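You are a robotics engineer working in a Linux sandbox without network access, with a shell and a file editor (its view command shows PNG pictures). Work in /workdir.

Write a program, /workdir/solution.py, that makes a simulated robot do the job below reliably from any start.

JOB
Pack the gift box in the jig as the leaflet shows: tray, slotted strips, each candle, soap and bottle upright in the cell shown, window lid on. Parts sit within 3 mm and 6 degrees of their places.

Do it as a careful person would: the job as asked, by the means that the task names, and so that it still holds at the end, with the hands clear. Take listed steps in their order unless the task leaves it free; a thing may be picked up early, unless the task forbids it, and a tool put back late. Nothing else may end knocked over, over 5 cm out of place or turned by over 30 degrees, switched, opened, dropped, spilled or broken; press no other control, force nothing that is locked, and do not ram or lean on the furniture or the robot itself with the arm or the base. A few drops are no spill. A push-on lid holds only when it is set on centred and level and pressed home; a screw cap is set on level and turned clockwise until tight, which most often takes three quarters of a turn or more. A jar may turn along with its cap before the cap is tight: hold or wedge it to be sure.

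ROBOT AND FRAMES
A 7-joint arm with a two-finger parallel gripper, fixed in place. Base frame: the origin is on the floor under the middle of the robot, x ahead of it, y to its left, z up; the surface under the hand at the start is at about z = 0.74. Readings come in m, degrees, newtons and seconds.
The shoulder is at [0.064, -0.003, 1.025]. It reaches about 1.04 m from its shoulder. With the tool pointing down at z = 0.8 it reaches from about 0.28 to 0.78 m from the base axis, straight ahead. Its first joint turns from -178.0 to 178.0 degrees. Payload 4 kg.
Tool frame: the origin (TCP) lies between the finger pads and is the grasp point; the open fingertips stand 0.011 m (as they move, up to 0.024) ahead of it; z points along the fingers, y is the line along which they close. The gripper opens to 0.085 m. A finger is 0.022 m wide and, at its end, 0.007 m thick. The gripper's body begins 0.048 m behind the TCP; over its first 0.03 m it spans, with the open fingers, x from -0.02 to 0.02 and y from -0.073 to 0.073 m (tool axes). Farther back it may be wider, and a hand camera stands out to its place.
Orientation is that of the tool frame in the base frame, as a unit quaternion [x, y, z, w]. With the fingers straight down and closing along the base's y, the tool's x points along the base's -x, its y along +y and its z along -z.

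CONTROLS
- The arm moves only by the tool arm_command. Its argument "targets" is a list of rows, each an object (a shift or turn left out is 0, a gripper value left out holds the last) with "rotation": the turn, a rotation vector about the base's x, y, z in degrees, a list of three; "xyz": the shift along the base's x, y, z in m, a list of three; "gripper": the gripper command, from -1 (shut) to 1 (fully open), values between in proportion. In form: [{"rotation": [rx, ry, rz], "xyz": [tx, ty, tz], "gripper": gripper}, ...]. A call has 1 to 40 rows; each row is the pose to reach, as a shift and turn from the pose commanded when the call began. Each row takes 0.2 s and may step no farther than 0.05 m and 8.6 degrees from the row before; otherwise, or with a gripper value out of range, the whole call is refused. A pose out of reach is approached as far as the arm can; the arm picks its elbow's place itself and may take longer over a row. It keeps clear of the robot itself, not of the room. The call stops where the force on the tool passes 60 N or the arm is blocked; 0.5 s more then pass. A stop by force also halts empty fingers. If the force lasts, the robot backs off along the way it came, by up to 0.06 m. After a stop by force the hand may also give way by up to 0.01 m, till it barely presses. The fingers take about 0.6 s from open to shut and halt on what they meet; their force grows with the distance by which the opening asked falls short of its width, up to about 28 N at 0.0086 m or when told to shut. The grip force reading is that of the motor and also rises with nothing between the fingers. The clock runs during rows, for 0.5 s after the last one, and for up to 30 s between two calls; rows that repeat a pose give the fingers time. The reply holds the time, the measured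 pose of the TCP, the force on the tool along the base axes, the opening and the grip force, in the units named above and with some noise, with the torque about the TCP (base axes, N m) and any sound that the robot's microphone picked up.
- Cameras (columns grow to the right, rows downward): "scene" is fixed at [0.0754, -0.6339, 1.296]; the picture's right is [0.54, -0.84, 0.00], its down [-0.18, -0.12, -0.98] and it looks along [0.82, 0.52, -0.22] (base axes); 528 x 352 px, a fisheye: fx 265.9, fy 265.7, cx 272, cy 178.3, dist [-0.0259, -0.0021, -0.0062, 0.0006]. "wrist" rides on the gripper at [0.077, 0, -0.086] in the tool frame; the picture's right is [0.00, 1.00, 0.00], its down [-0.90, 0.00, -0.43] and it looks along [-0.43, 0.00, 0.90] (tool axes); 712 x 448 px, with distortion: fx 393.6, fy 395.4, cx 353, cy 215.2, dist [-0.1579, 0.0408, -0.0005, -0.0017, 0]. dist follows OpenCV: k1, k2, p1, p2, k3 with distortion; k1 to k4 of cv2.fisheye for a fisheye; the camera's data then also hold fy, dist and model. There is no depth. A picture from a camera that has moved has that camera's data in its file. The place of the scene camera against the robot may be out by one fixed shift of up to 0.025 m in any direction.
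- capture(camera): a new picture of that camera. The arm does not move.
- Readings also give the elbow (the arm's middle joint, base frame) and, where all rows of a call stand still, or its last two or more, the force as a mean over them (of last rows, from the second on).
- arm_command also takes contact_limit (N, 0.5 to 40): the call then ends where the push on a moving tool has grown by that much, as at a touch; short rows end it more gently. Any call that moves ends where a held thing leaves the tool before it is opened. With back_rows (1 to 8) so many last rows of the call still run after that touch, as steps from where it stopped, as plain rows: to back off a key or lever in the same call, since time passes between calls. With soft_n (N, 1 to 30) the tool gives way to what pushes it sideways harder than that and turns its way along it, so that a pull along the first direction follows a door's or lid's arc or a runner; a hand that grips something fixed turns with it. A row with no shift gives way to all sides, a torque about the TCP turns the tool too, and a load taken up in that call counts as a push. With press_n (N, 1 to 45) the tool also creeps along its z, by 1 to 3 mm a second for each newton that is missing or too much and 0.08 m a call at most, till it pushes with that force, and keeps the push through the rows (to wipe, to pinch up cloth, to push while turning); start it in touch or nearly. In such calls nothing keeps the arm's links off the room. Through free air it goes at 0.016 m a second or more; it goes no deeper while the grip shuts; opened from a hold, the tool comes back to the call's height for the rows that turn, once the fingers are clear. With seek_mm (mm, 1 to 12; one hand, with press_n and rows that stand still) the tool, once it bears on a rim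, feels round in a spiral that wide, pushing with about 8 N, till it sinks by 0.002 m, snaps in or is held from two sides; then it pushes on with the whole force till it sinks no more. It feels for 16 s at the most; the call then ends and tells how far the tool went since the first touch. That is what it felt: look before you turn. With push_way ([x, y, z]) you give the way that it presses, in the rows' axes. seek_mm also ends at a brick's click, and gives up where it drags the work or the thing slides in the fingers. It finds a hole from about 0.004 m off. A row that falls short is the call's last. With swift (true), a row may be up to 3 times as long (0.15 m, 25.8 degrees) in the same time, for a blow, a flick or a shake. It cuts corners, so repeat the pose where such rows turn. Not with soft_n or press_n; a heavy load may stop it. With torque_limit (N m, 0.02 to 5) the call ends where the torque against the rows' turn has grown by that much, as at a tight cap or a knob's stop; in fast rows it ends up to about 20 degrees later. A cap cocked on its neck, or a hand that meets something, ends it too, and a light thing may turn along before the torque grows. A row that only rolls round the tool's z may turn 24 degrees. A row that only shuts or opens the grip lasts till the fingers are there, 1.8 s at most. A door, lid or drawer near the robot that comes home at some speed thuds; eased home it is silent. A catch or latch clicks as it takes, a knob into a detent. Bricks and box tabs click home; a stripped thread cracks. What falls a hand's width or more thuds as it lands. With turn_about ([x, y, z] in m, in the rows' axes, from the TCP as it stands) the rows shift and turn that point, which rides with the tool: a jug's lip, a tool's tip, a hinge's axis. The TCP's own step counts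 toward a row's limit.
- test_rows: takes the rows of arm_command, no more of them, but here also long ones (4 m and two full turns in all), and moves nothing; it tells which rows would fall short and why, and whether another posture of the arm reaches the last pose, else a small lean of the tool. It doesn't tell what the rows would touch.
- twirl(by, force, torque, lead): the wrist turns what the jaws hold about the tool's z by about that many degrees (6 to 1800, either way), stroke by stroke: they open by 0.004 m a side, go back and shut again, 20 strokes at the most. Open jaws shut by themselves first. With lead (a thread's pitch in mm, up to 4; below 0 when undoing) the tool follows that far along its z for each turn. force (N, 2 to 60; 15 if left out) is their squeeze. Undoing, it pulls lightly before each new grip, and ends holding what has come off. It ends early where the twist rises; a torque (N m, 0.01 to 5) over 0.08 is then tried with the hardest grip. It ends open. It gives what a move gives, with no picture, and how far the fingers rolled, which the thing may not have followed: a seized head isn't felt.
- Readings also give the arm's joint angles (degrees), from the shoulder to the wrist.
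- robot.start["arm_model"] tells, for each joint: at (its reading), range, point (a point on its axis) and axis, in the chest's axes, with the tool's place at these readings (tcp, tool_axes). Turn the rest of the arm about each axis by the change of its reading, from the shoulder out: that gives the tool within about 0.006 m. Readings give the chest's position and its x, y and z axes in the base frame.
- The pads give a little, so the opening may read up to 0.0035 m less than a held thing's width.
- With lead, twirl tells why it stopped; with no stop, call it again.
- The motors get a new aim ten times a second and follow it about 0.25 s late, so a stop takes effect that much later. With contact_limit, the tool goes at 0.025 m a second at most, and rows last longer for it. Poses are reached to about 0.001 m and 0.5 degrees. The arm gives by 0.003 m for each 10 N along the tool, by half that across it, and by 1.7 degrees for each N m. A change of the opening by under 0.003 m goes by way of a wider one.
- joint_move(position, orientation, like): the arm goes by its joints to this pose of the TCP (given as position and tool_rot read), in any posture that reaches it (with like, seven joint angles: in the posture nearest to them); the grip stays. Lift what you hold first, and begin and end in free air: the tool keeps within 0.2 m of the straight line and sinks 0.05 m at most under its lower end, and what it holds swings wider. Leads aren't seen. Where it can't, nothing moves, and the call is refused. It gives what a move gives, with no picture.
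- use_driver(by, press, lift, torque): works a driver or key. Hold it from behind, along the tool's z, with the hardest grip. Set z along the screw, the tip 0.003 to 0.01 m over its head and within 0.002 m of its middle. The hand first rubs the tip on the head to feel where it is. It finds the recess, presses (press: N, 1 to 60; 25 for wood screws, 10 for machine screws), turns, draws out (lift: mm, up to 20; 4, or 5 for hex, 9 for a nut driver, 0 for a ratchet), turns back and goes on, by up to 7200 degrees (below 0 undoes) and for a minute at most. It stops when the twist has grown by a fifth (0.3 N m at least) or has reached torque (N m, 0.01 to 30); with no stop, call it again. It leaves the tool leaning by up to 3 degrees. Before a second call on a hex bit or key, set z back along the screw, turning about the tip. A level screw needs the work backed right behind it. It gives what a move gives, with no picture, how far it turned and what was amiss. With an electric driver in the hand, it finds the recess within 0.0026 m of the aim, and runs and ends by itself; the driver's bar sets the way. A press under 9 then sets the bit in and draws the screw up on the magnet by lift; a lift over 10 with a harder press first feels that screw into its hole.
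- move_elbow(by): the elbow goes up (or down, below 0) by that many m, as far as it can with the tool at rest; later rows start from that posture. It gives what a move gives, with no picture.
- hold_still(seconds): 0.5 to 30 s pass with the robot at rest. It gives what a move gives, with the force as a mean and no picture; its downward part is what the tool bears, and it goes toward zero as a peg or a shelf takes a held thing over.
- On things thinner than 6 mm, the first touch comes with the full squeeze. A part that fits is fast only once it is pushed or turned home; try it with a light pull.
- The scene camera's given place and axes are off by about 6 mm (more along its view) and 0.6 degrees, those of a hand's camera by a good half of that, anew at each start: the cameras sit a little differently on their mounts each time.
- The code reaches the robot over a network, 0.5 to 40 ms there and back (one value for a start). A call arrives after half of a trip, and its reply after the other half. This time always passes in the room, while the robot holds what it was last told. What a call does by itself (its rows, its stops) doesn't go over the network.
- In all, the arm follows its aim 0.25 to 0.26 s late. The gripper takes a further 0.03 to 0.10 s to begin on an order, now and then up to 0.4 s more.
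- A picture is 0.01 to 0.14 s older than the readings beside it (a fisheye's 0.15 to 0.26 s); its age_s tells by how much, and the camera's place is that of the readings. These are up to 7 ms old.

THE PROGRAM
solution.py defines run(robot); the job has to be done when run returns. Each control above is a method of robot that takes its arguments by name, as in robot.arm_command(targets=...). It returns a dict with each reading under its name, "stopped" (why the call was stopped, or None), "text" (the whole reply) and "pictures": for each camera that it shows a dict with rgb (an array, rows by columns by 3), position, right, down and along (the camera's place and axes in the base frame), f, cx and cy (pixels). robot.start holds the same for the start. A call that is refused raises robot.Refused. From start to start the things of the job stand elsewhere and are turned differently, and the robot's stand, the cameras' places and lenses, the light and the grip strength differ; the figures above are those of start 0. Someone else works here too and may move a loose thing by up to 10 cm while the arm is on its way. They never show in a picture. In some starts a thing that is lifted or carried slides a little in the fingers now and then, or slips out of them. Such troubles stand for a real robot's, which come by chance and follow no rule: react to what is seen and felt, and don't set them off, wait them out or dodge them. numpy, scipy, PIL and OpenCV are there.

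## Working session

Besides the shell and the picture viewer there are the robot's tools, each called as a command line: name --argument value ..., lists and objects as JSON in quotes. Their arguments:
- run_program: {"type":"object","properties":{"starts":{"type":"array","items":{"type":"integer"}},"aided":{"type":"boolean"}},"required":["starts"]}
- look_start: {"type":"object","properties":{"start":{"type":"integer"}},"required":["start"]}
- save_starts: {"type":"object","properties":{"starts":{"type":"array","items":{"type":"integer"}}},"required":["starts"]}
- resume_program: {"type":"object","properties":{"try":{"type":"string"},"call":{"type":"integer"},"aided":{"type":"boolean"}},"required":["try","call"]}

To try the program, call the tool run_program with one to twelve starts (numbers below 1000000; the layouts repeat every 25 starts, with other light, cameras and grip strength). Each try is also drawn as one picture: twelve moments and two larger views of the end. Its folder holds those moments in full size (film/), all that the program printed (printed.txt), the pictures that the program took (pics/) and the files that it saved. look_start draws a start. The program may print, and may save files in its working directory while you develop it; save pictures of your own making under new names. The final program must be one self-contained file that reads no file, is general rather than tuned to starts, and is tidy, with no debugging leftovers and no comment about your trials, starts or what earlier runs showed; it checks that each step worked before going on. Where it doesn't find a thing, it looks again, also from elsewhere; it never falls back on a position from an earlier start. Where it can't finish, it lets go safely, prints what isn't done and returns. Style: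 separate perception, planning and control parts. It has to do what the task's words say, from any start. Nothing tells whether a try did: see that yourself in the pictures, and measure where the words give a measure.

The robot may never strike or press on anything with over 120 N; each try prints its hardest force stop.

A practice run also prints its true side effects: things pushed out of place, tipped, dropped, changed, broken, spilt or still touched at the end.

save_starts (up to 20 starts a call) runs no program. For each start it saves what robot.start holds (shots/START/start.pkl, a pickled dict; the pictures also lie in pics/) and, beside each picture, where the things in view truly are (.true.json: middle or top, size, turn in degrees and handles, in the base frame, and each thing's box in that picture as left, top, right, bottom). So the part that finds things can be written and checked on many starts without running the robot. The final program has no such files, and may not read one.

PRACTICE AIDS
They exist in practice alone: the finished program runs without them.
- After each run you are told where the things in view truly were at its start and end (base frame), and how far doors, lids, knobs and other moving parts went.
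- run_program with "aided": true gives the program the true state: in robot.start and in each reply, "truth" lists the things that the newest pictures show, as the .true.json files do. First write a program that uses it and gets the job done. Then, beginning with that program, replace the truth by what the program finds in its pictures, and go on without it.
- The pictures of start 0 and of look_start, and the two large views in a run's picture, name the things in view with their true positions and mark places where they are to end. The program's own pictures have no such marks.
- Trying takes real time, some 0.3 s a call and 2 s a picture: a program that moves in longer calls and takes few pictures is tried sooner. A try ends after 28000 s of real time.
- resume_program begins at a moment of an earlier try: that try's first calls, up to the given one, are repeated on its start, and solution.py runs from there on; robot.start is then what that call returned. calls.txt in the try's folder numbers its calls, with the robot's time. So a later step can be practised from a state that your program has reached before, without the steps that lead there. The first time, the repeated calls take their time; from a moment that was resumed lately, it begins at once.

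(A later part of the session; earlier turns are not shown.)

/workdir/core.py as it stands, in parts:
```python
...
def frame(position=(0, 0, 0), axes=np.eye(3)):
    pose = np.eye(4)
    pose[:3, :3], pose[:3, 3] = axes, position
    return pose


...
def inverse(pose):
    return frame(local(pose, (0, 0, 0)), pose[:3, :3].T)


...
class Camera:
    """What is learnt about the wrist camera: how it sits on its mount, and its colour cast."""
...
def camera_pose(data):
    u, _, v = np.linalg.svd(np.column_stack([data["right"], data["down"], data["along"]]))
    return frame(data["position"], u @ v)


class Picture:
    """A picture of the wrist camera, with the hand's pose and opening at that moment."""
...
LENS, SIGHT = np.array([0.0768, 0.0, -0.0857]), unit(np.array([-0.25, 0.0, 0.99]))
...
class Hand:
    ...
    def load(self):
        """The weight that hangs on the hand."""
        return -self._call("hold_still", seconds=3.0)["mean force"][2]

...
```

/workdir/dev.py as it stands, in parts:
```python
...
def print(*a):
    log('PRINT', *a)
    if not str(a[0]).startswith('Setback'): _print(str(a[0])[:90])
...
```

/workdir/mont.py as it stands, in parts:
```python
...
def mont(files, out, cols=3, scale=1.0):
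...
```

run_program --starts '[130,131,132,133,134,135,136,137,138,139,140,141]'

```text
start 130: the program ran to its end; ended at 853 s after 580 calls; force stops 0; side effects: none; picture: runs/054_start130/film.png
truly, at the start (base frame, m): kraft tray middle [0.677, 0.334, 0.766], turned -46.0 degrees; long strip middle [0.103, 0.681, 0.762], turned -51.0 degrees; long strip middle [0.129, 0.701, 0.762], turned -51.0 degrees; short strip middle [0.026, 0.618, 0.762], turned -51.0 degrees; short strip middle [0.052, 0.639, 0.762], turned -51.0 degrees; short strip middle [0.078, 0.66, 0.762], turned -51.0 degrees; green candle middle [0.239, 0.399, 0.766], turned -60.0 degrees; oil bottle middle [0.541, 0.251, 0.776], turned -95.0 degrees; pink soap middle [0.603, 0.215, 0.773], turned -46.0 degrees; green candle middle [0.636, 0.167, 0.772], turned 44.0 degrees; oil bottle middle [0.434, 0.152, 0.774], turned -158.0 degrees; pink soap middle [0.596, 0.519, 0.767], turned -67.0 degrees; green candle middle [0.777, 0.147, 0.766], turned 64.0 degrees; oil bottle middle [0.611, 0.065, 0.774], turned -167.0 degrees; pink soap middle [0.424, 0.277, 0.773], turned 0.0 degrees; green candle middle [0.341, 0.327, 0.766], turned 143.0 degrees
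truly, at the end (base frame, m): kraft tray middle [0.384, 0.507, 0.774], turned -45.0 degrees; long strip middle [0.365, 0.489, 0.776], turned -45.0 degrees; long strip middle [0.402, 0.526, 0.776], turned -45.0 degrees; short strip middle [0.421, 0.47, 0.776], turned -135.0 degrees; short strip middle [0.384, 0.507, 0.776], turned -135.0 degrees; short strip middle [0.346, 0.545, 0.776], turned -135.0 degrees; green candle middle [0.29, 0.527, 0.784], turned -60.0 degrees; oil bottle middle [0.44, 0.526, 0.788], turned -64.0 degrees; pink soap middle [0.478, 0.487, 0.785], turned -17.0 degrees; green candle middle [0.401, 0.488, 0.784], turned 89.0 degrees; oil bottle middle [0.439, 0.451, 0.788], turned -126.0 degrees; pink soap middle [0.366, 0.451, 0.785], turned -68.0 degrees; green candle middle [0.401, 0.413, 0.784], turned 89.0 degrees; oil bottle middle [0.326, 0.563, 0.788], turned -113.0 degrees; pink soap middle [0.364, 0.6, 0.785], turned 30.0 degrees; green candle middle [0.402, 0.564, 0.784], turned 144.0 degrees
Setback while setting in strip 5: a move ended early (stopped in row 13: the held thing left the tool; the commanded pose is now the measured one).
Setback while setting in strip 5: a move ended early (None).
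Setback while filling row 2, column 1: the fingers missed the bottle.
Setback while filling row 3, column 4: a move ended early (stopped in row 8: the held thing left the tool; the commanded pose is now the measured one).
The gift box is packed.

start 131: the program ran to its end; ended at 908 s after 625 calls; force stops 0; side effects: none; picture: runs/054_start131/film.png
truly, at the start (base frame, m): kraft tray middle [0.605, 0.27, 0.766], turned -45.0 degrees; long strip middle [0.046, 0.593, 0.762], turned -44.0 degrees; long strip middle [0.069, 0.617, 0.762], turned -44.0 degrees; short strip middle [-0.022, 0.522, 0.762], turned -44.0 degrees; short strip middle [0.0, 0.546, 0.762], turned -44.0 degrees; short strip middle [0.023, 0.569, 0.762], turned -44.0 degrees; green candle middle [0.653, 0.015, 0.766], turned -80.0 degrees; oil bottle middle [0.28, 0.197, 0.77], turned -135.0 degrees; pink soap middle [0.38, 0.137, 0.773], turned -53.0 degrees; green candle middle [0.496, -0.019, 0.772], turned -127.0 degrees; oil bottle middle [0.183, 0.316, 0.77], turned -127.0 degrees; pink soap middle [0.466, 0.346, 0.771], turned 131.0 degrees; green candle middle [0.537, 0.074, 0.772], turned -139.0 degrees; oil bottle middle [0.593, -0.046, 0.77], turned 90.0 degrees; pink soap middle [0.472, 0.508, 0.767], turned 171.0 degrees; green candle middle [0.414, 0.058, 0.772], turned -3.0 degrees
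truly, at the end (base frame, m): kraft tray middle [0.312, 0.437, 0.774], turned -45.0 degrees; long strip middle [0.293, 0.419, 0.776], turned -45.0 degrees; long strip middle [0.331, 0.456, 0.776], turned -45.0 degrees; short strip middle [0.349, 0.4, 0.776], turned -135.0 degrees; short strip middle [0.312, 0.438, 0.776], turned -135.0 degrees; short strip middle [0.275, 0.475, 0.776], turned -135.0 degrees; green candle middle [0.33, 0.494, 0.784], turned 9.0 degrees; oil bottle middle [0.369, 0.456, 0.788], turned -120.0 degrees; pink soap middle [0.293, 0.531, 0.785], turned -8.0 degrees; green candle middle [0.33, 0.418, 0.784], turned -63.0 degrees; oil bottle middle [0.256, 0.494, 0.788], turned -127.0 degrees; pink soap middle [0.293, 0.457, 0.785], turned 147.0 degrees; green candle middle [0.331, 0.343, 0.784], turned -94.0 degrees; oil bottle middle [0.369, 0.38, 0.788], turned 145.0 degrees; pink soap middle [0.406, 0.419, 0.785], turned 171.0 degrees; green candle middle [0.218, 0.455, 0.784], turned 57.0 degrees
Setback while setting in strip 5: a move ended early (stopped in row 7: the held thing left the tool; the commanded pose is now the measured one).
Setback while putting the lid on: the lid does not go in.
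Setback while checking the goods: the fingers met something on their way to the candle.
Setback while checking the goods: the bottle does not stand in its cell.
The gift box is packed.

start 132: the program ran to its end; ended at 152 s after 110 calls; force stops 0; side effects: none; picture: runs/054_start132/film.png
truly, at the start (base frame, m): kraft tray middle [0.668, -0.087, 0.766], turned -90.0 degrees; long strip middle [0.502, 0.558, 0.762], turned -90.0 degrees; long strip middle [0.535, 0.558, 0.762], turned -90.0 degrees; short strip middle [0.403, 0.558, 0.762], turned -90.0 degrees; short strip middle [0.436, 0.558, 0.762], turned -90.0 degrees; short strip middle [0.469, 0.558, 0.762], turned -90.0 degrees; green candle middle [0.54, -0.051, 0.772], turned -19.0 degrees; oil bottle middle [0.425, -0.056, 0.776], turned -2.0 degrees; pink soap middle [0.404, 0.015, 0.773], turned 80.0 degrees; green candle middle [0.632, -0.24, 0.769], turned 95.0 degrees; oil bottle middle [0.47, 0.018, 0.776], turned -90.0 degrees; pink soap middle [0.531, 0.034, 0.773], turned -140.0 degrees; green candle middle [0.412, 0.097, 0.766], turned -22.0 degrees; oil bottle middle [0.464, -0.298, 0.77], turned -173.0 degrees; pink soap middle [0.416, 0.276, 0.767], turned 147.0 degrees; green candle middle [0.529, -0.183, 0.772], turned 109.0 degrees
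truly, at the end (base frame, m): kraft tray middle [0.668, -0.087, 0.766], turned -90.0 degrees; long strip middle [0.502, 0.558, 0.762], turned -90.0 degrees; long strip middle [0.535, 0.558, 0.762], turned -90.0 degrees; short strip middle [0.403, 0.558, 0.762], turned -90.0 degrees; short strip middle [0.436, 0.558, 0.762], turned -90.0 degrees; short strip middle [0.469, 0.558, 0.762], turned -90.0 degrees; green candle middle [0.54, -0.051, 0.772], turned -19.0 degrees; oil bottle middle [0.425, -0.056, 0.776], turned -2.0 degrees; pink soap middle [0.404, 0.015, 0.773], turned 80.0 degrees; green candle middle [0.632, -0.24, 0.769], turned 95.0 degrees; oil bottle middle [0.47, 0.018, 0.776], turned -90.0 degrees; pink soap middle [0.531, 0.034, 0.773], turned -140.0 degrees; green candle middle [0.412, 0.097, 0.766], turned -22.0 degrees; oil bottle middle [0.464, -0.298, 0.77], turned -173.0 degrees; pink soap middle [0.416, 0.276, 0.767], turned 147.0 degrees; green candle middle [0.529, -0.183, 0.772], turned 109.0 degrees
Setback while finding the jig: the jig was not found.
Setback while finding the jig: the jig was not found.
Setback while finding the jig: the jig was not found.
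Setback while finding the jig: the jig was not found.
Setback while finding the jig: the jig was not found.
Setback while finding the jig: the jig was not found.
Setback while finding the jig: the jig was not found.
Setback while finding the jig: the jig was not found.
Setback while finding the jig: the jig was not found.
Setback while finding the jig: the jig was not found.
Setback while finding the jig: the jig was not found.
Stopped. Not done: finding the jig; reading the leaflet; finding the strips and the lid; finding the tray and the goods; putting the tray into the jig; setting in strip 1; setting in strip 2; setting in strip 3; setting in strip 4; setting in strip 5; centring the tray; filling row 1, column 1; filling row 1, column 2; filling row 1, column 3; filling row 1, column 4; filling row 2, column 1; filling row 2, column 2; filling row 2, column 3; filling row 2, column 4; filling row 3, column 1; filling row 3, column 2; filling row 3, column 3; filling row 3, column 4; checking the goods; putting the lid on.

start 133: the program ran to its end; ended at 752 s after 498 calls; force stops 0; side effects: none; picture: runs/054_start133/film.png
truly, at the start (base frame, m): kraft tray middle [0.598, 0.348, 0.766], turned -44.0 degrees; long strip middle [0.034, 0.68, 0.762], turned -42.0 degrees; long strip middle [0.056, 0.704, 0.762], turned -42.0 degrees; short strip middle [-0.033, 0.607, 0.762], turned -42.0 degrees; short strip middle [-0.011, 0.631, 0.762], turned -42.0 degrees; short strip middle [0.011, 0.655, 0.762], turned -42.0 degrees; green candle middle [0.307, 0.203, 0.769], turned -176.0 degrees; oil bottle middle [0.362, 0.281, 0.776], turned 145.0 degrees; pink soap middle [0.379, 0.172, 0.773], turned -145.0 degrees; green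 candle middle [0.518, 0.235, 0.772], turned -117.0 degrees; oil bottle middle [0.161, 0.436, 0.77], turned 15.0 degrees; pink soap middle [0.493, 0.552, 0.767], turned -167.0 degrees; green candle middle [0.597, 0.049, 0.766], turned -35.0 degrees; oil bottle middle [0.685, 0.161, 0.77], turned -145.0 degrees; pink soap middle [0.428, 0.322, 0.773], turned -44.0 degrees; green candle middle [0.624, 0.125, 0.766], turned 125.0 degrees
truly, at the end (base frame, m): kraft tray middle [0.312, 0.507, 0.774], turned -45.0 degrees; long strip middle [0.294, 0.488, 0.776], turned -45.0 degrees; long strip middle [0.331, 0.526, 0.776], turned -45.0 degrees; short strip middle [0.35, 0.47, 0.776], turned -135.0 degrees; short strip middle [0.312, 0.508, 0.776], turned -135.0 degrees; short strip middle [0.275, 0.545, 0.776], turned -135.0 degrees; green candle middle [0.329, 0.413, 0.784], turned -145.0 degrees; oil bottle middle [0.368, 0.45, 0.788], turned 160.0 degrees; pink soap middle [0.405, 0.489, 0.785], turned -115.0 degrees; green candle middle [0.217, 0.526, 0.784], turned -72.0 degrees; oil bottle middle [0.256, 0.487, 0.788], turned 15.0 degrees; pink soap middle [0.292, 0.526, 0.785], turned -153.0 degrees; green candle middle [0.331, 0.488, 0.784], turned 26.0 degrees; oil bottle middle [0.369, 0.525, 0.788], turned -100.0 degrees; pink soap middle [0.293, 0.6, 0.785], turned -14.0 degrees; green candle middle [0.331, 0.562, 0.784], turned 171.0 degrees
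Setback while filling row 3, column 3: a move ended early (stopped in row 14: the held thing left the tool; the commanded pose is now the measured one).
The gift box is packed.

start 134: the program ran to its end; ended at 662 s after 450 calls; force stops 0; side effects: none; picture: runs/054_start134/film.png
truly, at the start (base frame, m): kraft tray middle [0.64, 0.305, 0.766], turned -45.0 degrees; long strip middle [0.065, 0.639, 0.762], turned -47.0 degrees; long strip middle [0.089, 0.661, 0.762], turned -47.0 degrees; short strip middle [-0.007, 0.571, 0.762], turned -47.0 degrees; short strip middle [0.017, 0.593, 0.762], turned -47.0 degrees; short strip middle [0.041, 0.616, 0.762], turned -47.0 degrees; green candle middle [0.219, 0.328, 0.766], turned -129.0 degrees; oil bottle middle [0.518, 0.221, 0.776], turned 60.0 degrees; pink soap middle [0.317, 0.192, 0.77], turned -113.0 degrees; green candle middle [0.787, 0.167, 0.766], turned -156.0 degrees; oil bottle middle [0.468, 0.049, 0.774], turned 55.0 degrees; pink soap middle [0.583, -0.008, 0.767], turned 132.0 degrees; green candle middle [0.506, 0.132, 0.772], turned 31.0 degrees; oil bottle middle [0.652, 0.032, 0.77], turned 163.0 degrees; pink soap middle [0.424, 0.257, 0.773], turned 96.0 degrees; green candle middle [0.575, 0.148, 0.772], turned 60.0 degrees
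truly, at the end (base frame, m): kraft tray middle [0.348, 0.471, 0.774], turned -45.0 degrees; long strip middle [0.33, 0.453, 0.776], turned -45.0 degrees; long strip middle [0.368, 0.49, 0.776], turned -45.0 degrees; short strip middle [0.387, 0.434, 0.776], turned -135.0 degrees; short strip middle [0.349, 0.471, 0.776], turned -135.0 degrees; short strip middle [0.312, 0.509, 0.776], turned -135.0 degrees; green candle middle [0.255, 0.489, 0.784], turned -130.0 degrees; oil bottle middle [0.405, 0.489, 0.788], turned 90.0 degrees; pink soap middle [0.329, 0.415, 0.785], turned -129.0 degrees; green candle middle [0.368, 0.377, 0.784], turned -96.0 degrees; oil bottle middle [0.292, 0.451, 0.788], turned 116.0 degrees; pink soap middle [0.33, 0.489, 0.785], turned -168.0 degrees; green candle middle [0.368, 0.452, 0.784], turned 120.0 degrees; oil bottle middle [0.404, 0.414, 0.788], turned -153.0 degrees; pink soap middle [0.33, 0.564, 0.785], turned 125.0 degrees; green candle middle [0.368, 0.527, 0.784], turned 136.0 degrees
The gift box is packed.

start 135: the program ran to its end; ended at 621 s after 412 calls; force stops 0; side effects: none; picture: runs/054_start135/film.png
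truly, at the start (base frame, m): kraft tray middle [0.669, 0.281, 0.766], turned -45.0 degrees; long strip middle [0.128, 0.611, 0.762], turned -41.0 degrees; long strip middle [0.149, 0.635, 0.762], turned -41.0 degrees; short strip middle [0.062, 0.536, 0.762], turned -41.0 degrees; short strip middle [0.084, 0.561, 0.762], turned -41.0 degrees; short strip middle [0.106, 0.586, 0.762], turned -41.0 degrees; green candle middle [0.547, 0.123, 0.772], turned 125.0 degrees; oil bottle middle [0.273, 0.298, 0.77], turned 125.0 degrees; pink soap middle [0.76, 0.107, 0.767], turned -45.0 degrees; green candle middle [0.56, 0.022, 0.772], turned -45.0 degrees; oil bottle middle [0.428, 0.078, 0.77], turned 50.0 degrees; pink soap middle [0.464, 0.211, 0.773], turned 61.0 degrees; green candle middle [0.481, 0.03, 0.769], turned 52.0 degrees; oil bottle middle [0.561, 0.203, 0.776], turned -176.0 degrees; pink soap middle [0.474, 0.576, 0.767], turned 154.0 degrees; green candle middle [0.69, 0.011, 0.766], turned -48.0 degrees
truly, at the end (base frame, m): kraft tray middle [0.383, 0.437, 0.774], turned -45.0 degrees; long strip middle [0.365, 0.418, 0.776], turned -45.0 degrees; long strip middle [0.402, 0.456, 0.776], turned -45.0 degrees; short strip middle [0.42, 0.399, 0.776], turned -135.0 degrees; short strip middle [0.384, 0.437, 0.776], turned -135.0 degrees; short strip middle [0.346, 0.475, 0.776], turned 45.0 degrees; green candle middle [0.402, 0.418, 0.784], turned 169.0 degrees; oil bottle middle [0.439, 0.457, 0.788], turned 125.0 degrees; pink soap middle [0.365, 0.455, 0.785], turned -1.0 degrees; green candle middle [0.289, 0.455, 0.784], turned 14.0 degrees; oil bottle middle [0.328, 0.493, 0.788], turned 95.0 degrees; pink soap middle [0.476, 0.417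, 0.785], turned 77.0 degrees; green candle middle [0.403, 0.493, 0.784], turned 97.0 degrees; oil bottle middle [0.44, 0.382, 0.788], turned -161.0 degrees; pink soap middle [0.364, 0.38, 0.785], turned 154.0 degrees; green candle middle [0.401, 0.343, 0.784], turned 11.0 degrees
The gift box is packed.

start 136: the program ran to its end; ended at 182 s after 122 calls; force stops 0; side effects: none; picture: runs/054_start136/film.png
truly, at the start (base frame, m): kraft tray middle [0.692, -0.156, 0.766], turned 77.0 degrees; long strip middle [0.502, 0.558, 0.762], turned -90.0 degrees; long strip middle [0.535, 0.558, 0.762], turned -90.0 degrees; short strip middle [0.403, 0.558, 0.762], turned -90.0 degrees; short strip middle [0.436, 0.558, 0.762], turned -90.0 degrees; short strip middle [0.469, 0.558, 0.762], turned -90.0 degrees; green candle middle [0.364, 0.006, 0.769], turned 165.0 degrees; oil bottle middle [0.537, 0.026, 0.776], turned -154.0 degrees; pink soap middle [0.532, -0.122, 0.773], turned -90.0 degrees; green candle middle [0.468, -0.06, 0.772], turned -161.0 degrees; oil bottle middle [0.387, 0.141, 0.77], turned -162.0 degrees; pink soap middle [0.694, 0.051, 0.773], turned -146.0 degrees; green candle middle [0.381, -0.13, 0.772], turned -78.0 degrees; oil bottle middle [0.391, -0.261, 0.77], turned -99.0 degrees; pink soap middle [0.42, 0.264, 0.767], turned 122.0 degrees; green candle middle [0.456, 0.002, 0.772], turned 10.0 degrees
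truly, at the end (base frame, m): kraft tray middle [0.692, -0.156, 0.766], turned 77.0 degrees; long strip middle [0.502, 0.558, 0.762], turned -90.0 degrees; long strip middle [0.535, 0.558, 0.762], turned -90.0 degrees; short strip middle [0.403, 0.558, 0.762], turned -90.0 degrees; short strip middle [0.436, 0.558, 0.762], turned -90.0 degrees; short strip middle [0.469, 0.558, 0.762], turned -90.0 degrees; green candle middle [0.364, 0.006, 0.769], turned 165.0 degrees; oil bottle middle [0.537, 0.026, 0.776], turned -154.0 degrees; pink soap middle [0.532, -0.122, 0.773], turned -90.0 degrees; green candle middle [0.468, -0.06, 0.772], turned -161.0 degrees; oil bottle middle [0.387, 0.141, 0.77], turned -162.0 degrees; pink soap middle [0.694, 0.051, 0.773], turned -146.0 degrees; green candle middle [0.381, -0.13, 0.772], turned -78.0 degrees; oil bottle middle [0.391, -0.261, 0.77], turned -99.0 degrees; pink soap middle [0.42, 0.264, 0.767], turned 122.0 degrees; green candle middle [0.456, 0.002, 0.772], turned 10.0 degrees
Setback while reading the leaflet: the leaflet could not be read.
Setback while reading the leaflet: the leaflet could not be read.
Setback while reading the leaflet: the leaflet could not be read.
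Setback while reading the leaflet: the leaflet could not be read.
Setback while reading the leaflet: the leaflet could not be read.
Setback while reading the leaflet: the leaflet could not be read.
Setback while reading the leaflet: the leaflet could not be read.
Setback while reading the leaflet: the leaflet could not be read.
Setback while reading the leaflet: the leaflet could not be read.
Setback while reading the leaflet: the leaflet could not be read.
Setback while reading the leaflet: the leaflet could not be read.
Stopped. Not done: reading the leaflet; finding the strips and the lid; finding the tray and the goods; putting the tray into the jig; setting in strip 1; setting in strip 2; setting in strip 3; setting in strip 4; setting in strip 5; centring the tray; filling row 1, column 1; filling row 1, column 2; filling row 1, column 3; filling row 1, column 4; filling row 2, column 1; filling row 2, column 2; filling row 2, column 3; filling row 2, column 4; filling row 3, column 1; filling row 3, column 2; filling row 3, column 3; filling row 3, column 4; checking the goods; putting the lid on.

start 137: the program ran to its end; ended at 755 s after 479 calls; force stops 0; side effects: none; picture: runs/054_start137/film.png
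truly, at the start (base frame, m): kraft tray middle [0.666, 0.422, 0.766], turned -43.0 degrees; long strip middle [0.1, 0.744, 0.762], turned -47.0 degrees; long strip middle [0.124, 0.766, 0.762], turned -47.0 degrees; short strip middle [0.028, 0.677, 0.762], turned -47.0 degrees; short strip middle [0.052, 0.699, 0.762], turned -47.0 degrees; short strip middle [0.076, 0.722, 0.762], turned -47.0 degrees; green candle middle [0.388, 0.321, 0.772], turned 130.0 degrees; oil bottle middle [0.655, 0.14, 0.77], turned 99.0 degrees; pink soap middle [0.584, 0.312, 0.773], turned 146.0 degrees; green candle middle [0.617, 0.088, 0.766], turned 43.0 degrees; oil bottle middle [0.233, 0.459, 0.77], turned 167.0 degrees; pink soap middle [0.705, 0.194, 0.767], turned 175.0 degrees; green candle middle [0.512, 0.209, 0.772], turned -43.0 degrees; oil bottle middle [0.303, 0.405, 0.77], turned 73.0 degrees; pink soap middle [0.462, 0.377, 0.773], turned 116.0 degrees; green candle middle [0.54, 0.273, 0.772], turned 25.0 degrees
truly, at the end (base frame, m): kraft tray middle [0.384, 0.578, 0.774], turned -45.0 degrees; long strip middle [0.365, 0.56, 0.776], turned -45.0 degrees; long strip middle [0.402, 0.598, 0.776], turned -45.0 degrees; short strip middle [0.421, 0.542, 0.776], turned -135.0 degrees; short strip middle [0.347, 0.616, 0.776], turned -135.0 degrees; green candle middle [0.401, 0.561, 0.784], turned 145.0 degrees; oil bottle middle [0.439, 0.522, 0.788], turned 144.0 degrees; pink soap middle [0.365, 0.522, 0.785], turned 82.0 degrees; green candle middle [0.29, 0.598, 0.784], turned 88.0 degrees; oil bottle middle [0.326, 0.636, 0.788], turned 168.0 degrees; pink soap middle [0.364, 0.597, 0.785], turned -140.0 degrees; green candle middle [0.401, 0.485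, 0.784], turned 31.0 degrees; oil bottle middle [0.439, 0.597, 0.788], turned 73.0 degrees; pink soap middle [0.478, 0.56, 0.785], turned 132.0 degrees; green candle middle [0.402, 0.634, 0.784], turned 70.0 degrees; oil bottle middle [0.327, 0.559, 0.788], turned -67.0 degrees
Setback while putting the tray into the jig: the tray does not go in.
Setback while setting in strip 3: a move ended early (stopped in row 8: the held thing left the tool; the commanded pose is now the measured one).
Setback while filling row 3, column 3: a move ended early (stopped in row 13: the held thing left the tool; the commanded pose is now the measured one).
Setback while putting the lid on: a move ended early (stopped in row 11: the held thing left the tool; the commanded pose is now the measured one).
The gift box is packed.

start 138: the program ran to its end; ended at 629 s after 418 calls; force stops 0; side effects: none; picture: runs/054_start138/film.png
truly, at the start (base frame, m): kraft tray middle [0.675, 0.34, 0.766], turned -45.0 degrees; long strip middle [0.098, 0.695, 0.762], turned -45.0 degrees; long strip middle [0.122, 0.718, 0.762], turned -45.0 degrees; short strip middle [0.028, 0.625, 0.762], turned -45.0 degrees; short strip middle [0.052, 0.648, 0.762], turned -45.0 degrees; short strip middle [0.075, 0.672, 0.762], turned -45.0 degrees; green candle middle [0.263, 0.379, 0.766], turned -33.0 degrees; oil bottle middle [0.526, 0.218, 0.776], turned -38.0 degrees; pink soap middle [0.429, 0.221, 0.773], turned -153.0 degrees; green candle middle [0.526, 0.065, 0.77], turned 144.0 degrees; oil bottle middle [0.47, 0.11, 0.773], turned 143.0 degrees; pink soap middle [0.578, 0.26, 0.773], turned -20.0 degrees; green candle middle [0.708, 0.07, 0.766],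 turned -124.0 degrees; oil bottle middle [0.622, 0.023, 0.77], turned 57.0 degrees; pink soap middle [0.575, 0.146, 0.773], turned -58.0 degrees; green candle middle [0.33, 0.335, 0.766], turned 35.0 degrees
truly, at the end (base frame, m): kraft tray middle [0.383, 0.508, 0.774], turned -45.0 degrees; long strip middle [0.365, 0.489, 0.776], turned -45.0 degrees; long strip middle [0.402, 0.527, 0.776], turned -45.0 degrees; short strip middle [0.421, 0.47, 0.776], turned -135.0 degrees; short strip middle [0.383, 0.508, 0.776], turned -134.0 degrees; short strip middle [0.346, 0.546, 0.776], turned -135.0 degrees; green candle middle [0.401, 0.564, 0.784], turned -3.0 degrees; oil bottle middle [0.439, 0.528, 0.788], turned -8.0 degrees; pink soap middle [0.476, 0.49, 0.785], turned -138.0 degrees; green candle middle [0.402, 0.414, 0.784], turned 146.0 degrees; oil bottle middle [0.326, 0.489, 0.788], turned -171.0 degrees; pink soap middle [0.364, 0.527, 0.785], turned -62.0 degrees; green candle middle [0.289, 0.527, 0.784], turned -64.0 degrees; oil bottle middle [0.439, 0.452, 0.788], turned 102.0 degrees; pink soap middle [0.363, 0.601, 0.785], turned -12.0 degrees; green candle middle [0.402, 0.49, 0.784], turned 5.0 degrees
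Setback while filling row 2, column 2: the fingers missed the soap.
The gift box is packed.

start 139: the program ran to its end; ended at 1008 s after 651 calls; force stops 0; side effects: none; picture: runs/054_start139/film.png
truly, at the start (base frame, m): kraft tray middle [0.789, -0.192, 0.766], turned 151.0 degrees; long strip middle [0.549, 0.517, 0.762], turned -93.0 degrees; long strip middle [0.582, 0.515, 0.762], turned -93.0 degrees; short strip middle [0.45, 0.523, 0.762], turned -93.0 degrees; short strip middle [0.483, 0.521, 0.762], turned -93.0 degrees; short strip middle [0.516, 0.519, 0.762], turned -93.0 degrees; green candle middle [0.458, 0.208, 0.766], turned -88.0 degrees; oil bottle middle [0.789, 0.057, 0.77], turned 137.0 degrees; pink soap middle [0.597, -0.243, 0.773], turned -171.0 degrees; green candle middle [0.431, 0.04, 0.766], turned 37.0 degrees; oil bottle middle [0.458, 0.297, 0.77], turned 95.0 degrees; pink soap middle [0.448, -0.217, 0.773], turned -106.0 degrees; green candle middle [0.591, -0.184, 0.772], turned -5.0 degrees; oil bottle middle [0.672, -0.016, 0.776], turned 111.0 degrees; pink soap middle [0.435, 0.108, 0.767], turned -161.0 degrees; green candle middle [0.512, -0.24, 0.772], turned 2.0 degrees
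truly, at the end (base frame, m): kraft tray middle [0.63, 0.189, 0.774], turned -90.0 degrees; long strip middle [0.604, 0.189, 0.776], turned -90.0 degrees; long strip middle [0.657, 0.189, 0.776], turned -90.0 degrees; short strip middle [0.631, 0.136, 0.776], turned -180.0 degrees; short strip middle [0.631, 0.19, 0.776], turned -180.0 degrees; short strip middle [0.631, 0.242, 0.776], turned -180.0 degrees; green candle middle [0.578, 0.268, 0.784], turned -89.0 degrees; oil bottle middle [0.577, 0.215, 0.788], turned 159.0 degrees; pink soap middle [0.578, 0.162, 0.785], turned 107.0 degrees; green candle middle [0.631, 0.162, 0.784], turned 53.0 degrees; oil bottle middle [0.631, 0.268, 0.788], turned 80.0 degrees; pink soap middle [0.683, 0.268, 0.785], turned -45.0 degrees; green candle middle [0.683, 0.215, 0.784], turned 26.0 degrees; oil bottle middle [0.684, 0.162, 0.788], turned 126.0 degrees; pink soap middle [0.631, 0.215, 0.785], turned -144.0 degrees; green candle middle [0.578, 0.109, 0.784], turned 53.0 degrees
Setback while setting in strip 3: a move ended early (stopped in row 8: the held thing left the tool; the commanded pose is now the measured one).
Setback while filling row 1, column 3: the fingers missed the bottle.
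Setback while filling row 2, column 2: a move ended early (stopped in row 10: the held thing left the tool; the commanded pose is now the measured one).
Setback while filling row 2, column 2: a move ended early (stopped in row 10: the held thing left the tool; the commanded pose is now the measured one).
Setback while filling row 2, column 2: a move ended early (stopped in row 9: the held thing left the tool; the commanded pose is now the measured one).
Setback while filling row 2, column 3: a move ended early (stopped in row 8: the held thing left the tool; the commanded pose is now the measured one).
Setback while filling row 3, column 2: a move ended early (stopped in row 8: the held thing left the tool; the commanded pose is now the measured one).
The gift box is packed.

start 140: the program ran to its end; ended at 747 s after 491 calls; force stops 0; side effects: none; picture: runs/054_start140/film.png
truly, at the start (base frame, m): kraft tray middle [0.767, -0.15, 0.766], turned -101.0 degrees; long strip middle [0.566, 0.559, 0.762], turned -90.0 degrees; long strip middle [0.599, 0.559, 0.762], turned -90.0 degrees; short strip middle [0.467, 0.558, 0.762], turned -90.0 degrees; short strip middle [0.5, 0.558, 0.762], turned -90.0 degrees; short strip middle [0.533, 0.558, 0.762], turned -90.0 degrees; oil bottle middle [0.465, 0.096, 0.77], turned -19.0 degrees; pink soap middle [0.724, 0.064, 0.771], turned 37.0 degrees; green candle middle [0.472, -0.205, 0.772], turned 135.0 degrees; oil bottle middle [0.781, 0.201, 0.77], turned 80.0 degrees; pink soap middle [0.498, -0.288, 0.767], turned -153.0 degrees; green candle middle [0.656, 0.067, 0.769], turned 90.0 degrees; oil bottle middle [0.568, -0.123, 0.776], turned -162.0 degrees; pink soap middle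 [0.6, 0.068, 0.77], turned -175.0 degrees; green candle middle [0.554, 0.005, 0.772], turned 166.0 degrees; oil bottle middle [0.438, -0.122, 0.776], turned 6.0 degrees
truly, at the end (base frame, m): kraft tray middle [0.629, 0.236, 0.774], turned -90.0 degrees; long strip middle [0.603, 0.236, 0.776], turned -90.0 degrees; long strip middle [0.656, 0.236, 0.776], turned -90.0 degrees; short strip middle [0.629, 0.183, 0.776], turned -180.0 degrees; short strip middle [0.63, 0.235, 0.776], turned -180.0 degrees; short strip middle [0.629, 0.289, 0.776], turned -180.0 degrees; green candle middle [0.681, 0.262, 0.784], turned 23.0 degrees; oil bottle middle [0.628, 0.316, 0.788], turned -4.0 degrees; pink soap middle [0.629, 0.261, 0.785], turned 53.0 degrees; green candle middle [0.63, 0.21, 0.784], turned -134.0 degrees; oil bottle middle [0.575, 0.262, 0.788], turned 96.0 degrees; pink soap middle [0.683, 0.157, 0.785], turned -107.0 degrees; green candle middle [0.576, 0.156, 0.784], turned 105.0 degrees; oil bottle middle [0.682, 0.209, 0.788], turned -133.0 degrees; pink soap middle [0.576, 0.209, 0.785], turned -159.0 degrees; green candle middle [0.575, 0.316, 0.784], turned -163.0 degrees
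Setback while filling row 1, column 4: the fingers missed the soap.
The gift box is packed.

start 141: the program ran to its end; ended at 599 s after 395 calls; force stops 0; side effects: none; picture: runs/054_start141/film.png
truly, at the start (base frame, m): kraft tray middle [0.715, 0.217, 0.766], turned -130.0 degrees; long strip middle [0.057, 0.589, 0.762], turned -44.0 degrees; long strip middle [0.08, 0.613, 0.762], turned -44.0 degrees; short strip middle [-0.011, 0.518, 0.762], turned -44.0 degrees; short strip middle [0.012, 0.542, 0.762], turned -44.0 degrees; short strip middle [0.034, 0.566, 0.762], turned -44.0 degrees; green candle middle [0.319, 0.179, 0.766], turned -116.0 degrees; oil bottle middle [0.25, 0.201, 0.77], turned -21.0 degrees; pink soap middle [0.492, 0.105, 0.773], turned -40.0 degrees; green candle middle [0.532, -0.084, 0.769], turned 171.0 degrees; oil bottle middle [0.191, 0.271, 0.77], turned 102.0 degrees; pink soap middle [0.519, 0.163, 0.773], turned -45.0 degrees; green candle middle [0.644, -0.045, 0.766], turned -168.0 degrees; oil bottle middle [0.467, 0.235, 0.776], turned 110.0 degrees; pink soap middle [0.5, 0.469, 0.767], turned -39.0 degrees; green candle middle [0.485, 0.027, 0.772], turned 97.0 degrees
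truly, at the end (base frame, m): kraft tray middle [0.347, 0.402, 0.774], turned -45.0 degrees; long strip middle [0.329, 0.383, 0.776], turned -45.0 degrees; long strip middle [0.366, 0.421, 0.776], turned -45.0 degrees; short strip middle [0.385, 0.364, 0.776], turned -135.0 degrees; short strip middle [0.348, 0.402, 0.776], turned -135.0 degrees; short strip middle [0.31, 0.439, 0.776], turned -135.0 degrees; green candle middle [0.254, 0.42, 0.784], turned -86.0 degrees; oil bottle middle [0.292, 0.458, 0.788], turned -5.0 degrees; pink soap middle [0.329, 0.419, 0.785], turned -9.0 degrees; green candle middle [0.366, 0.308, 0.784], turned -130.0 degrees; oil bottle middle [0.405, 0.42, 0.788], turned 88.0 degrees; pink soap middle [0.33, 0.495, 0.785], turned 0.0 degrees; green candle middle [0.367, 0.457, 0.784], turned -78.0 degrees; oil bottle middle [0.404, 0.345, 0.788], turned 125.0 degrees; pink soap middle [0.329, 0.344, 0.785], turned -54.0 degrees; green candle middle [0.366, 0.382, 0.784], turned -159.0 degrees
The gift box is packed.
```

```bash
cd /workdir; ls runs/054_start132 runs/054_start132/pics | head -30; ls runs/054_start136/pics | head -40; cat mont.py; cat ld.py
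```

```text
runs/054_start132:
calls.txt
film
film.png
pics
printed.txt
solution.py

runs/054_start132/pics:
000_scene.json
000_scene.png
000_wrist.json
000_wrist.png
003_wrist.json
003_wrist.png
005_wrist.json
005_wrist.png
008_wrist.json
008_wrist.png
010_wrist.json
010_wrist.png
013_wrist.json
013_wrist.png
015_wrist.json
015_wrist.png
017_wrist.json
017_wrist.png
020_wrist.json
020_wrist.png
022_wrist.json
000_scene.json
000_scene.png
000_wrist.json
000_wrist.png
003_wrist.json
003_wrist.png
005_wrist.json
005_wrist.png
008_wrist.json
008_wrist.png
010_wrist.json
010_wrist.png
012_wrist.json
012_wrist.png
015_wrist.json
015_wrist.png
017_wrist.json
017_wrist.png
021_wrist.json
021_wrist.png
025_wrist.json
025_wrist.png
027_wrist.json
027_wrist.png
031_wrist.json
031_wrist.png
033_wrist.json
033_wrist.png
036_wrist.json
036_wrist.png
038_wrist.json
038_wrist.png
042_wrist.json
042_wrist.png
046_wrist.json
046_wrist.png
048_wrist.json
048_wrist.png
050_wrist.json
050_wrist.png
import sys, cv2, numpy as np
def mont(files, out, cols=3, scale=1.0):
    ims=[cv2.imread(f) if isinstance(f,str) else f for f in files]
    ims=[cv2.resize(i,None,fx=scale,fy=scale,interpolation=cv2.INTER_AREA if scale<1 else cv2.INTER_CUBIC) for i in ims]
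    h=max(i.shape[0] for i in ims); w=max(i.shape[1] for i in ims)
    rows=(len(ims)+cols-1)//cols
    M=np.zeros((rows*h,cols*w,3),np.uint8)
    for k,i in enumerate(ims):
        M[k//cols*h:k//cols*h+i.shape[0],k%cols*w:k%cols*w+i.shape[1]]=i
    cv2.imwrite(out,M)
if __name__=='__main__':
    mont(sys.argv[4:],sys.argv[1],int(sys.argv[2]),float(sys.argv[3]))
import pickle, cv2, numpy as np, glob
from mont import mont
def rdir(run,start=None):
    return glob.glob(f'/workdir/runs/{run:03d}_start'+('*' if start is None else str(start)))[0]
def load(run,start=None): 
    return pickle.load(open(rdir(run,start)+'/shots.pkl','rb'))
def bgr(s): return np.ascontiguousarray(s['rgb'][...,::-1])
def lab(im,t):
    im=im.copy(); cv2.putText(im,str(t),(5,22),0,0.7,(0,255,255),2); return im
```

View /workdir/runs/054_start132/film.png

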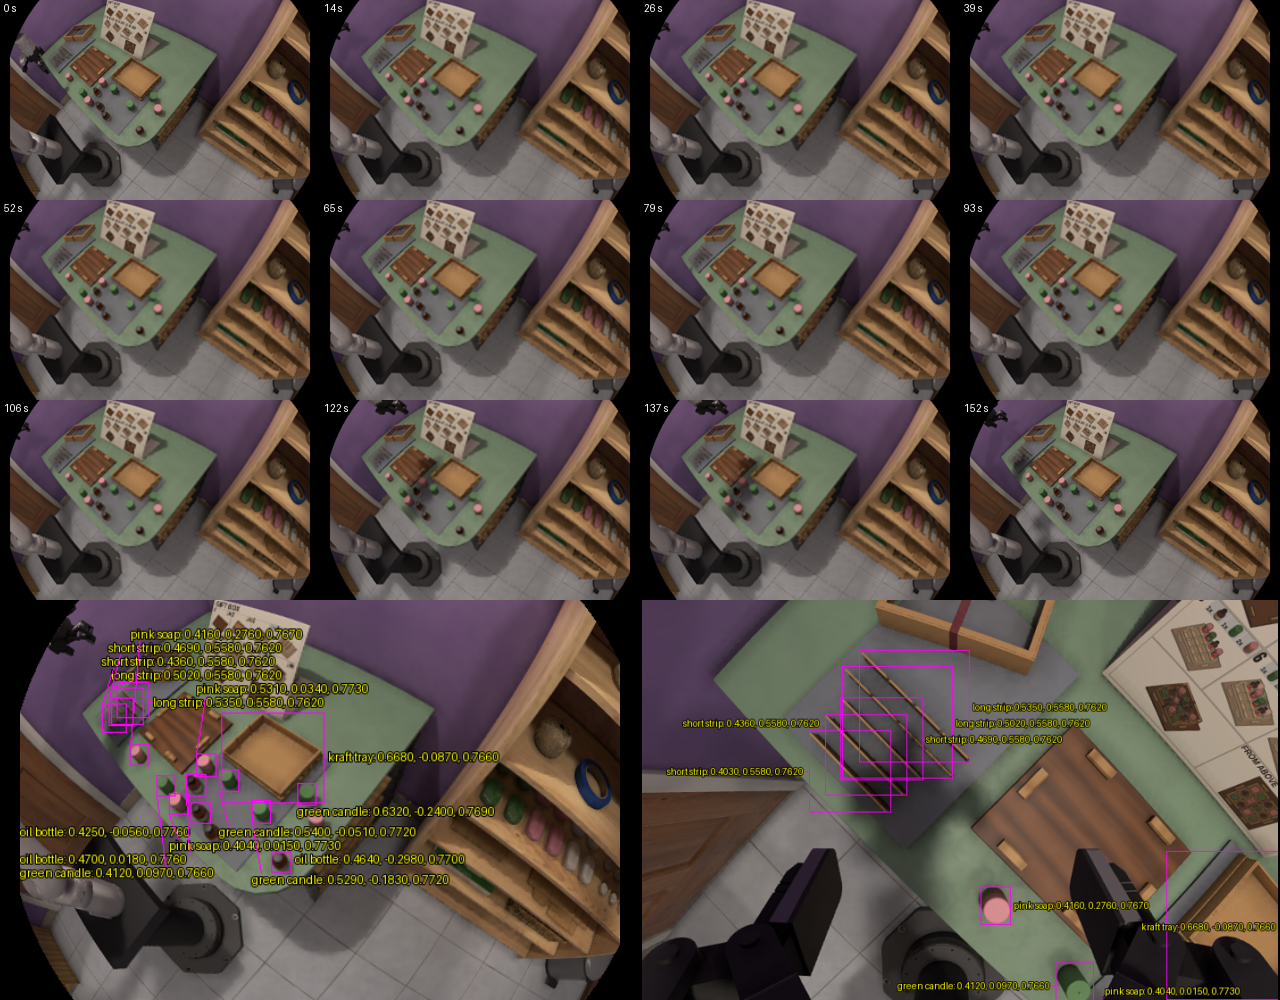

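```bash
cd /workdir && cat runs/054_start132/pics/003_wrist.json; echo; head -8 runs/054_start132/calls.txt | cut -c1-300; cat > pl.py <<'E'
import json, cv2, numpy as np, glob, core
from core import *
def data(f):
    j=json.load(open(f[:-4]+'.json')); j=dict(j); j['rgb']=cv2.imread(f)[...,::-1].copy(); return j
def pics(d): return sorted(glob.glob(d+'/pics/*_wrist.png'))
def picture(f,cam,opening=0.085):
    d=data(f); d0=data(f.rsplit('/',1)[0]+'/000_wrist.png')
    tic=inverse(frame(LENS, np.diag([-1.,1,-1]).T@camera_pose(d0)[:3,:3])) if 0 else None
    ax=np.column_stack([[0,1,0],[-0.9,0,-0.43],[-0.43,0,0.9]]); u,_,v=np.linalg.svd(ax)
    T=camera_pose(d)@inverse(frame(LENS,u@v))
    return Picture(d,cam,T,opening)
E
python3 - <<'E'
from pl import *
for s in (130,131,132,133,134,135,136,137,138,139,140,141):
    d=f'runs/054_start{s}'; fs=pics(d)
    out=[]
    for f in fs[:4]:
        cam=Camera(); p=picture(f,cam); out.append(None if cam.cast is None else cam.cast.round(3))
    print(s,out)
E
```

```text
{"position": [0.5914, 0.3076, 1.26], "right": [0.4983, -0.8671, 0.0037], "down": [-0.867, -0.4983, 0.0091], "along": [-0.006, -0.0077, -0.9999], "f": 393.6, "cx": 353.0, "cy": 215.2, "fy": 395.4, "dist": [-0.1579, 0.0408, -0.0005, -0.0017, 0], "model": "radial", "age_s": 0.034}
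1 7.5 s joint_move
2 7.5 s capture
3 10.0 s joint_move
4 10.0 s capture
5 13.6 s joint_move
6 13.6 s capture
7 16.5 s joint_move
8 16.5 s capture
130 [array([ 0.025, -0.008]), array([ 0.023, -0.011]), array([ 0.021, -0.013]), array([ 0.025, -0.004])]
131 [array([-0.059, -0.021]), array([-0.052, -0.017]), array([-0.056, -0.019]), array([-0.05 , -0.008])]
132 [None, None, None, None]
133 [array([-0.012,  0.009]), array([-0.006,  0.012]), array([-0.009,  0.009]), array([-0.006,  0.018])]
134 [array([-0.   , -0.032]), array([ 0.004, -0.031]), array([-0.001, -0.028]), array([ 0.005, -0.023])]
135 [array([-0.052,  0.006]), array([-0.046,  0.01 ]), array([-0.048,  0.01 ]), array([-0.044,  0.018])]
136 [None, None, None, None]
137 [array([-0.017,  0.001]), array([-0.015,  0.002]), array([-0.016, -0.002]), array([-0.013,  0.009])]
138 [array([-0.011, -0.017]), array([-0.016, -0.028]), array([-0.021, -0.029]), array([-0.016, -0.02 ])]
139 [array([ 0.024, -0.013]), array([ 0.029, -0.005]), array([ 0.027, -0.014]), array([ 0.028, -0.01 ])]
140 [array([ 0.   , -0.019]), array([-0.001, -0.018]), array([-0.006, -0.024]), array([-0.   , -0.018])]
141 [array([ 0.023, -0.029]), array([ 0.028, -0.026]), array([ 0.027, -0.025]), array([ 0.027, -0.02 ])]
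```

```bash
cd /workdir && ls shots | tr '\n' ' '; python3 - <<'E'
from pl import *
ims=[]
for s in (130,131,132,136):
    d=f'runs/054_start{s}'; fs=pics(d)
    for f in fs[:2]:
        cam=Camera(); cam.cast=np.zeros(2); p=picture(f,cam)
        c=p.chroma[::2,::2].reshape(-1,2)
        Hh,_,_=np.histogram2d(c[:,1],c[:,0],bins=(224,178),range=((-1.12,1.12),(-0.7,1.08)))
        im=cv2.applyColorMap((np.log1p(Hh)/np.log1p(Hh.max())*255).astype(np.uint8),cv2.COLORMAP_INFERNO)
        cv2.circle(im,(int((-0.11+0.7)*100),int((-0.22+1.12)*100)),9,(255,255,255))
        im=cv2.resize(im,None,fx=2,fy=2,interpolation=0)
        ims.append(np.hstack([p.rgb[...,::-1].astype(np.uint8),im]))
from mont import mont
mont(ims,'v/wb.png',2,0.6)
E
```

```text
0 1 10 11 12 13 14 15 16 17 18 19 2 20 21 22 23 24 3 4 5 6 7 8 9 
```

View /workdir/v/wb.png

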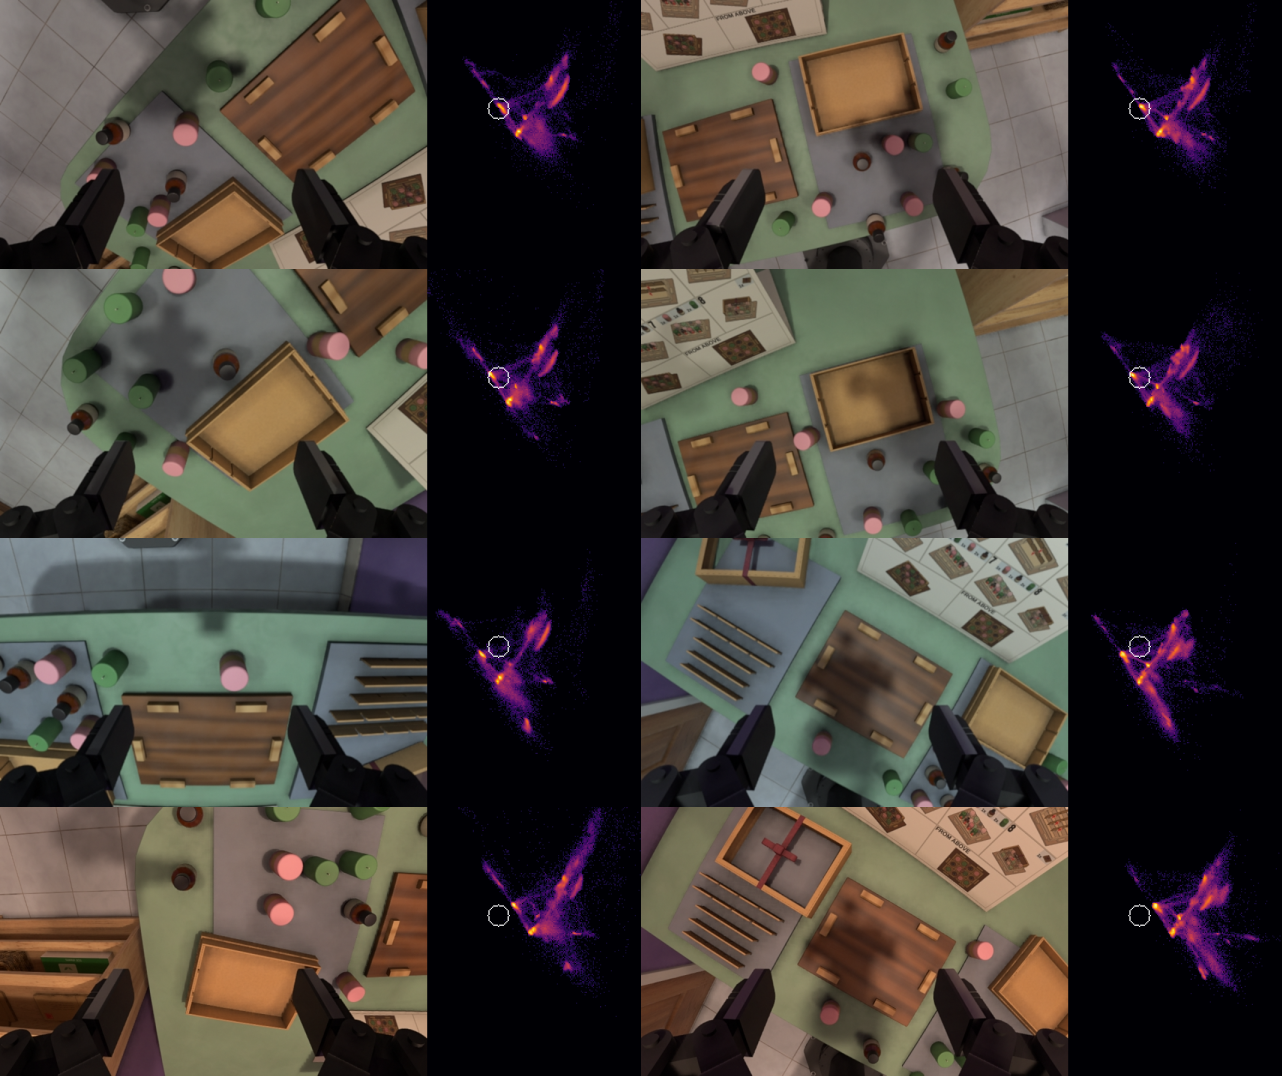

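save_starts --starts '[1000,1001,1002,1003,1004,1005,1006,1007,1008,1009,1010,1011,1012,1013,1014,1015,1016,1017,1018,1019]'

```text
shots/1000: start.pkl, pics/000_scene.true.json, pics/000_wrist.true.json
shots/1001: start.pkl, pics/000_scene.true.json, pics/000_wrist.true.json
shots/1002: start.pkl, pics/000_scene.true.json, pics/000_wrist.true.json
shots/1003: start.pkl, pics/000_scene.true.json, pics/000_wrist.true.json
shots/1004: start.pkl, pics/000_scene.true.json, pics/000_wrist.true.json
shots/1005: start.pkl, pics/000_scene.true.json, pics/000_wrist.true.json
shots/1006: start.pkl, pics/000_scene.true.json, pics/000_wrist.true.json
shots/1007: start.pkl, pics/000_scene.true.json, pics/000_wrist.true.json
shots/1008: start.pkl, pics/000_scene.true.json, pics/000_wrist.true.json
shots/1009: start.pkl, pics/000_scene.true.json, pics/000_wrist.true.json
shots/1010: start.pkl, pics/000_scene.true.json, pics/000_wrist.true.json
shots/1011: start.pkl, pics/000_scene.true.json, pics/000_wrist.true.json
shots/1012: start.pkl, pics/000_scene.true.json, pics/000_wrist.true.json
shots/1013: start.pkl, pics/000_scene.true.json, pics/000_wrist.true.json
shots/1014: start.pkl, pics/000_scene.true.json, pics/000_wrist.true.json
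shots/1015: start.pkl, pics/000_scene.true.json, pics/000_wrist.true.json
shots/1016: start.pkl, pics/000_scene.true.json, pics/000_wrist.true.json
shots/1017: start.pkl, pics/000_scene.true.json, pics/000_wrist.true.json
shots/1018: start.pkl, pics/000_scene.true.json, pics/000_wrist.true.json
shots/1019: start.pkl, pics/000_scene.true.json, pics/000_wrist.true.json
```

save_starts --starts '[1020,1021,1022,1023,1024,1025,1026,1027,1028,1029,1030,1031,1032,1033,1034,1035,1036,1037,1038,1039]'

```text
shots/1020: start.pkl, pics/000_scene.true.json, pics/000_wrist.true.json
shots/1021: start.pkl, pics/000_scene.true.json, pics/000_wrist.true.json
shots/1022: start.pkl, pics/000_scene.true.json, pics/000_wrist.true.json
shots/1023: start.pkl, pics/000_scene.true.json, pics/000_wrist.true.json
shots/1024: start.pkl, pics/000_scene.true.json, pics/000_wrist.true.json
shots/1025: start.pkl, pics/000_scene.true.json, pics/000_wrist.true.json
shots/1026: start.pkl, pics/000_scene.true.json, pics/000_wrist.true.json
shots/1027: start.pkl, pics/000_scene.true.json, pics/000_wrist.true.json
shots/1028: start.pkl, pics/000_scene.true.json, pics/000_wrist.true.json
shots/1029: start.pkl, pics/000_scene.true.json, pics/000_wrist.true.json
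shots/1030: start.pkl, pics/000_scene.true.json, pics/000_wrist.true.json
shots/1031: start.pkl, pics/000_scene.true.json, pics/000_wrist.true.json
shots/1032: start.pkl, pics/000_scene.true.json, pics/000_wrist.true.json
shots/1033: start.pkl, pics/000_scene.true.json, pics/000_wrist.true.json
shots/1034: start.pkl, pics/000_scene.true.json, pics/000_wrist.true.json
shots/1035: start.pkl, pics/000_scene.true.json, pics/000_wrist.true.json
shots/1036: start.pkl, pics/000_scene.true.json, pics/000_wrist.true.json
shots/1037: start.pkl, pics/000_scene.true.json, pics/000_wrist.true.json
shots/1038: start.pkl, pics/000_scene.true.json, pics/000_wrist.true.json
shots/1039: start.pkl, pics/000_scene.true.json, pics/000_wrist.true.json
```

save_starts --starts '[1040,1041,1042,1043,1044,1045,1046,1047,1048,1049,1050,1051,1052,1053,1054,1055,1056,1057,1058,1059]'

```text
shots/1040: start.pkl, pics/000_scene.true.json, pics/000_wrist.true.json
shots/1041: start.pkl, pics/000_scene.true.json, pics/000_wrist.true.json
shots/1042: start.pkl, pics/000_scene.true.json, pics/000_wrist.true.json
shots/1043: start.pkl, pics/000_scene.true.json, pics/000_wrist.true.json
shots/1044: start.pkl, pics/000_scene.true.json, pics/000_wrist.true.json
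shots/1045: start.pkl, pics/000_scene.true.json, pics/000_wrist.true.json
shots/1046: start.pkl, pics/000_scene.true.json, pics/000_wrist.true.json
shots/1047: start.pkl, pics/000_scene.true.json, pics/000_wrist.true.json
shots/1048: start.pkl, pics/000_scene.true.json, pics/000_wrist.true.json
shots/1049: start.pkl, pics/000_scene.true.json, pics/000_wrist.true.json
shots/1050: start.pkl, pics/000_scene.true.json, pics/000_wrist.true.json
shots/1051: start.pkl, pics/000_scene.true.json, pics/000_wrist.true.json
shots/1052: start.pkl, pics/000_scene.true.json, pics/000_wrist.true.json
shots/1053: start.pkl, pics/000_scene.true.json, pics/000_wrist.true.json
shots/1054: start.pkl, pics/000_scene.true.json, pics/000_wrist.true.json
shots/1055: start.pkl, pics/000_scene.true.json, pics/000_wrist.true.json
shots/1056: start.pkl, pics/000_scene.true.json, pics/000_wrist.true.json
shots/1057: start.pkl, pics/000_scene.true.json, pics/000_wrist.true.json
shots/1058: start.pkl, pics/000_scene.true.json, pics/000_wrist.true.json
shots/1059: start.pkl, pics/000_scene.true.json, pics/000_wrist.true.json
```

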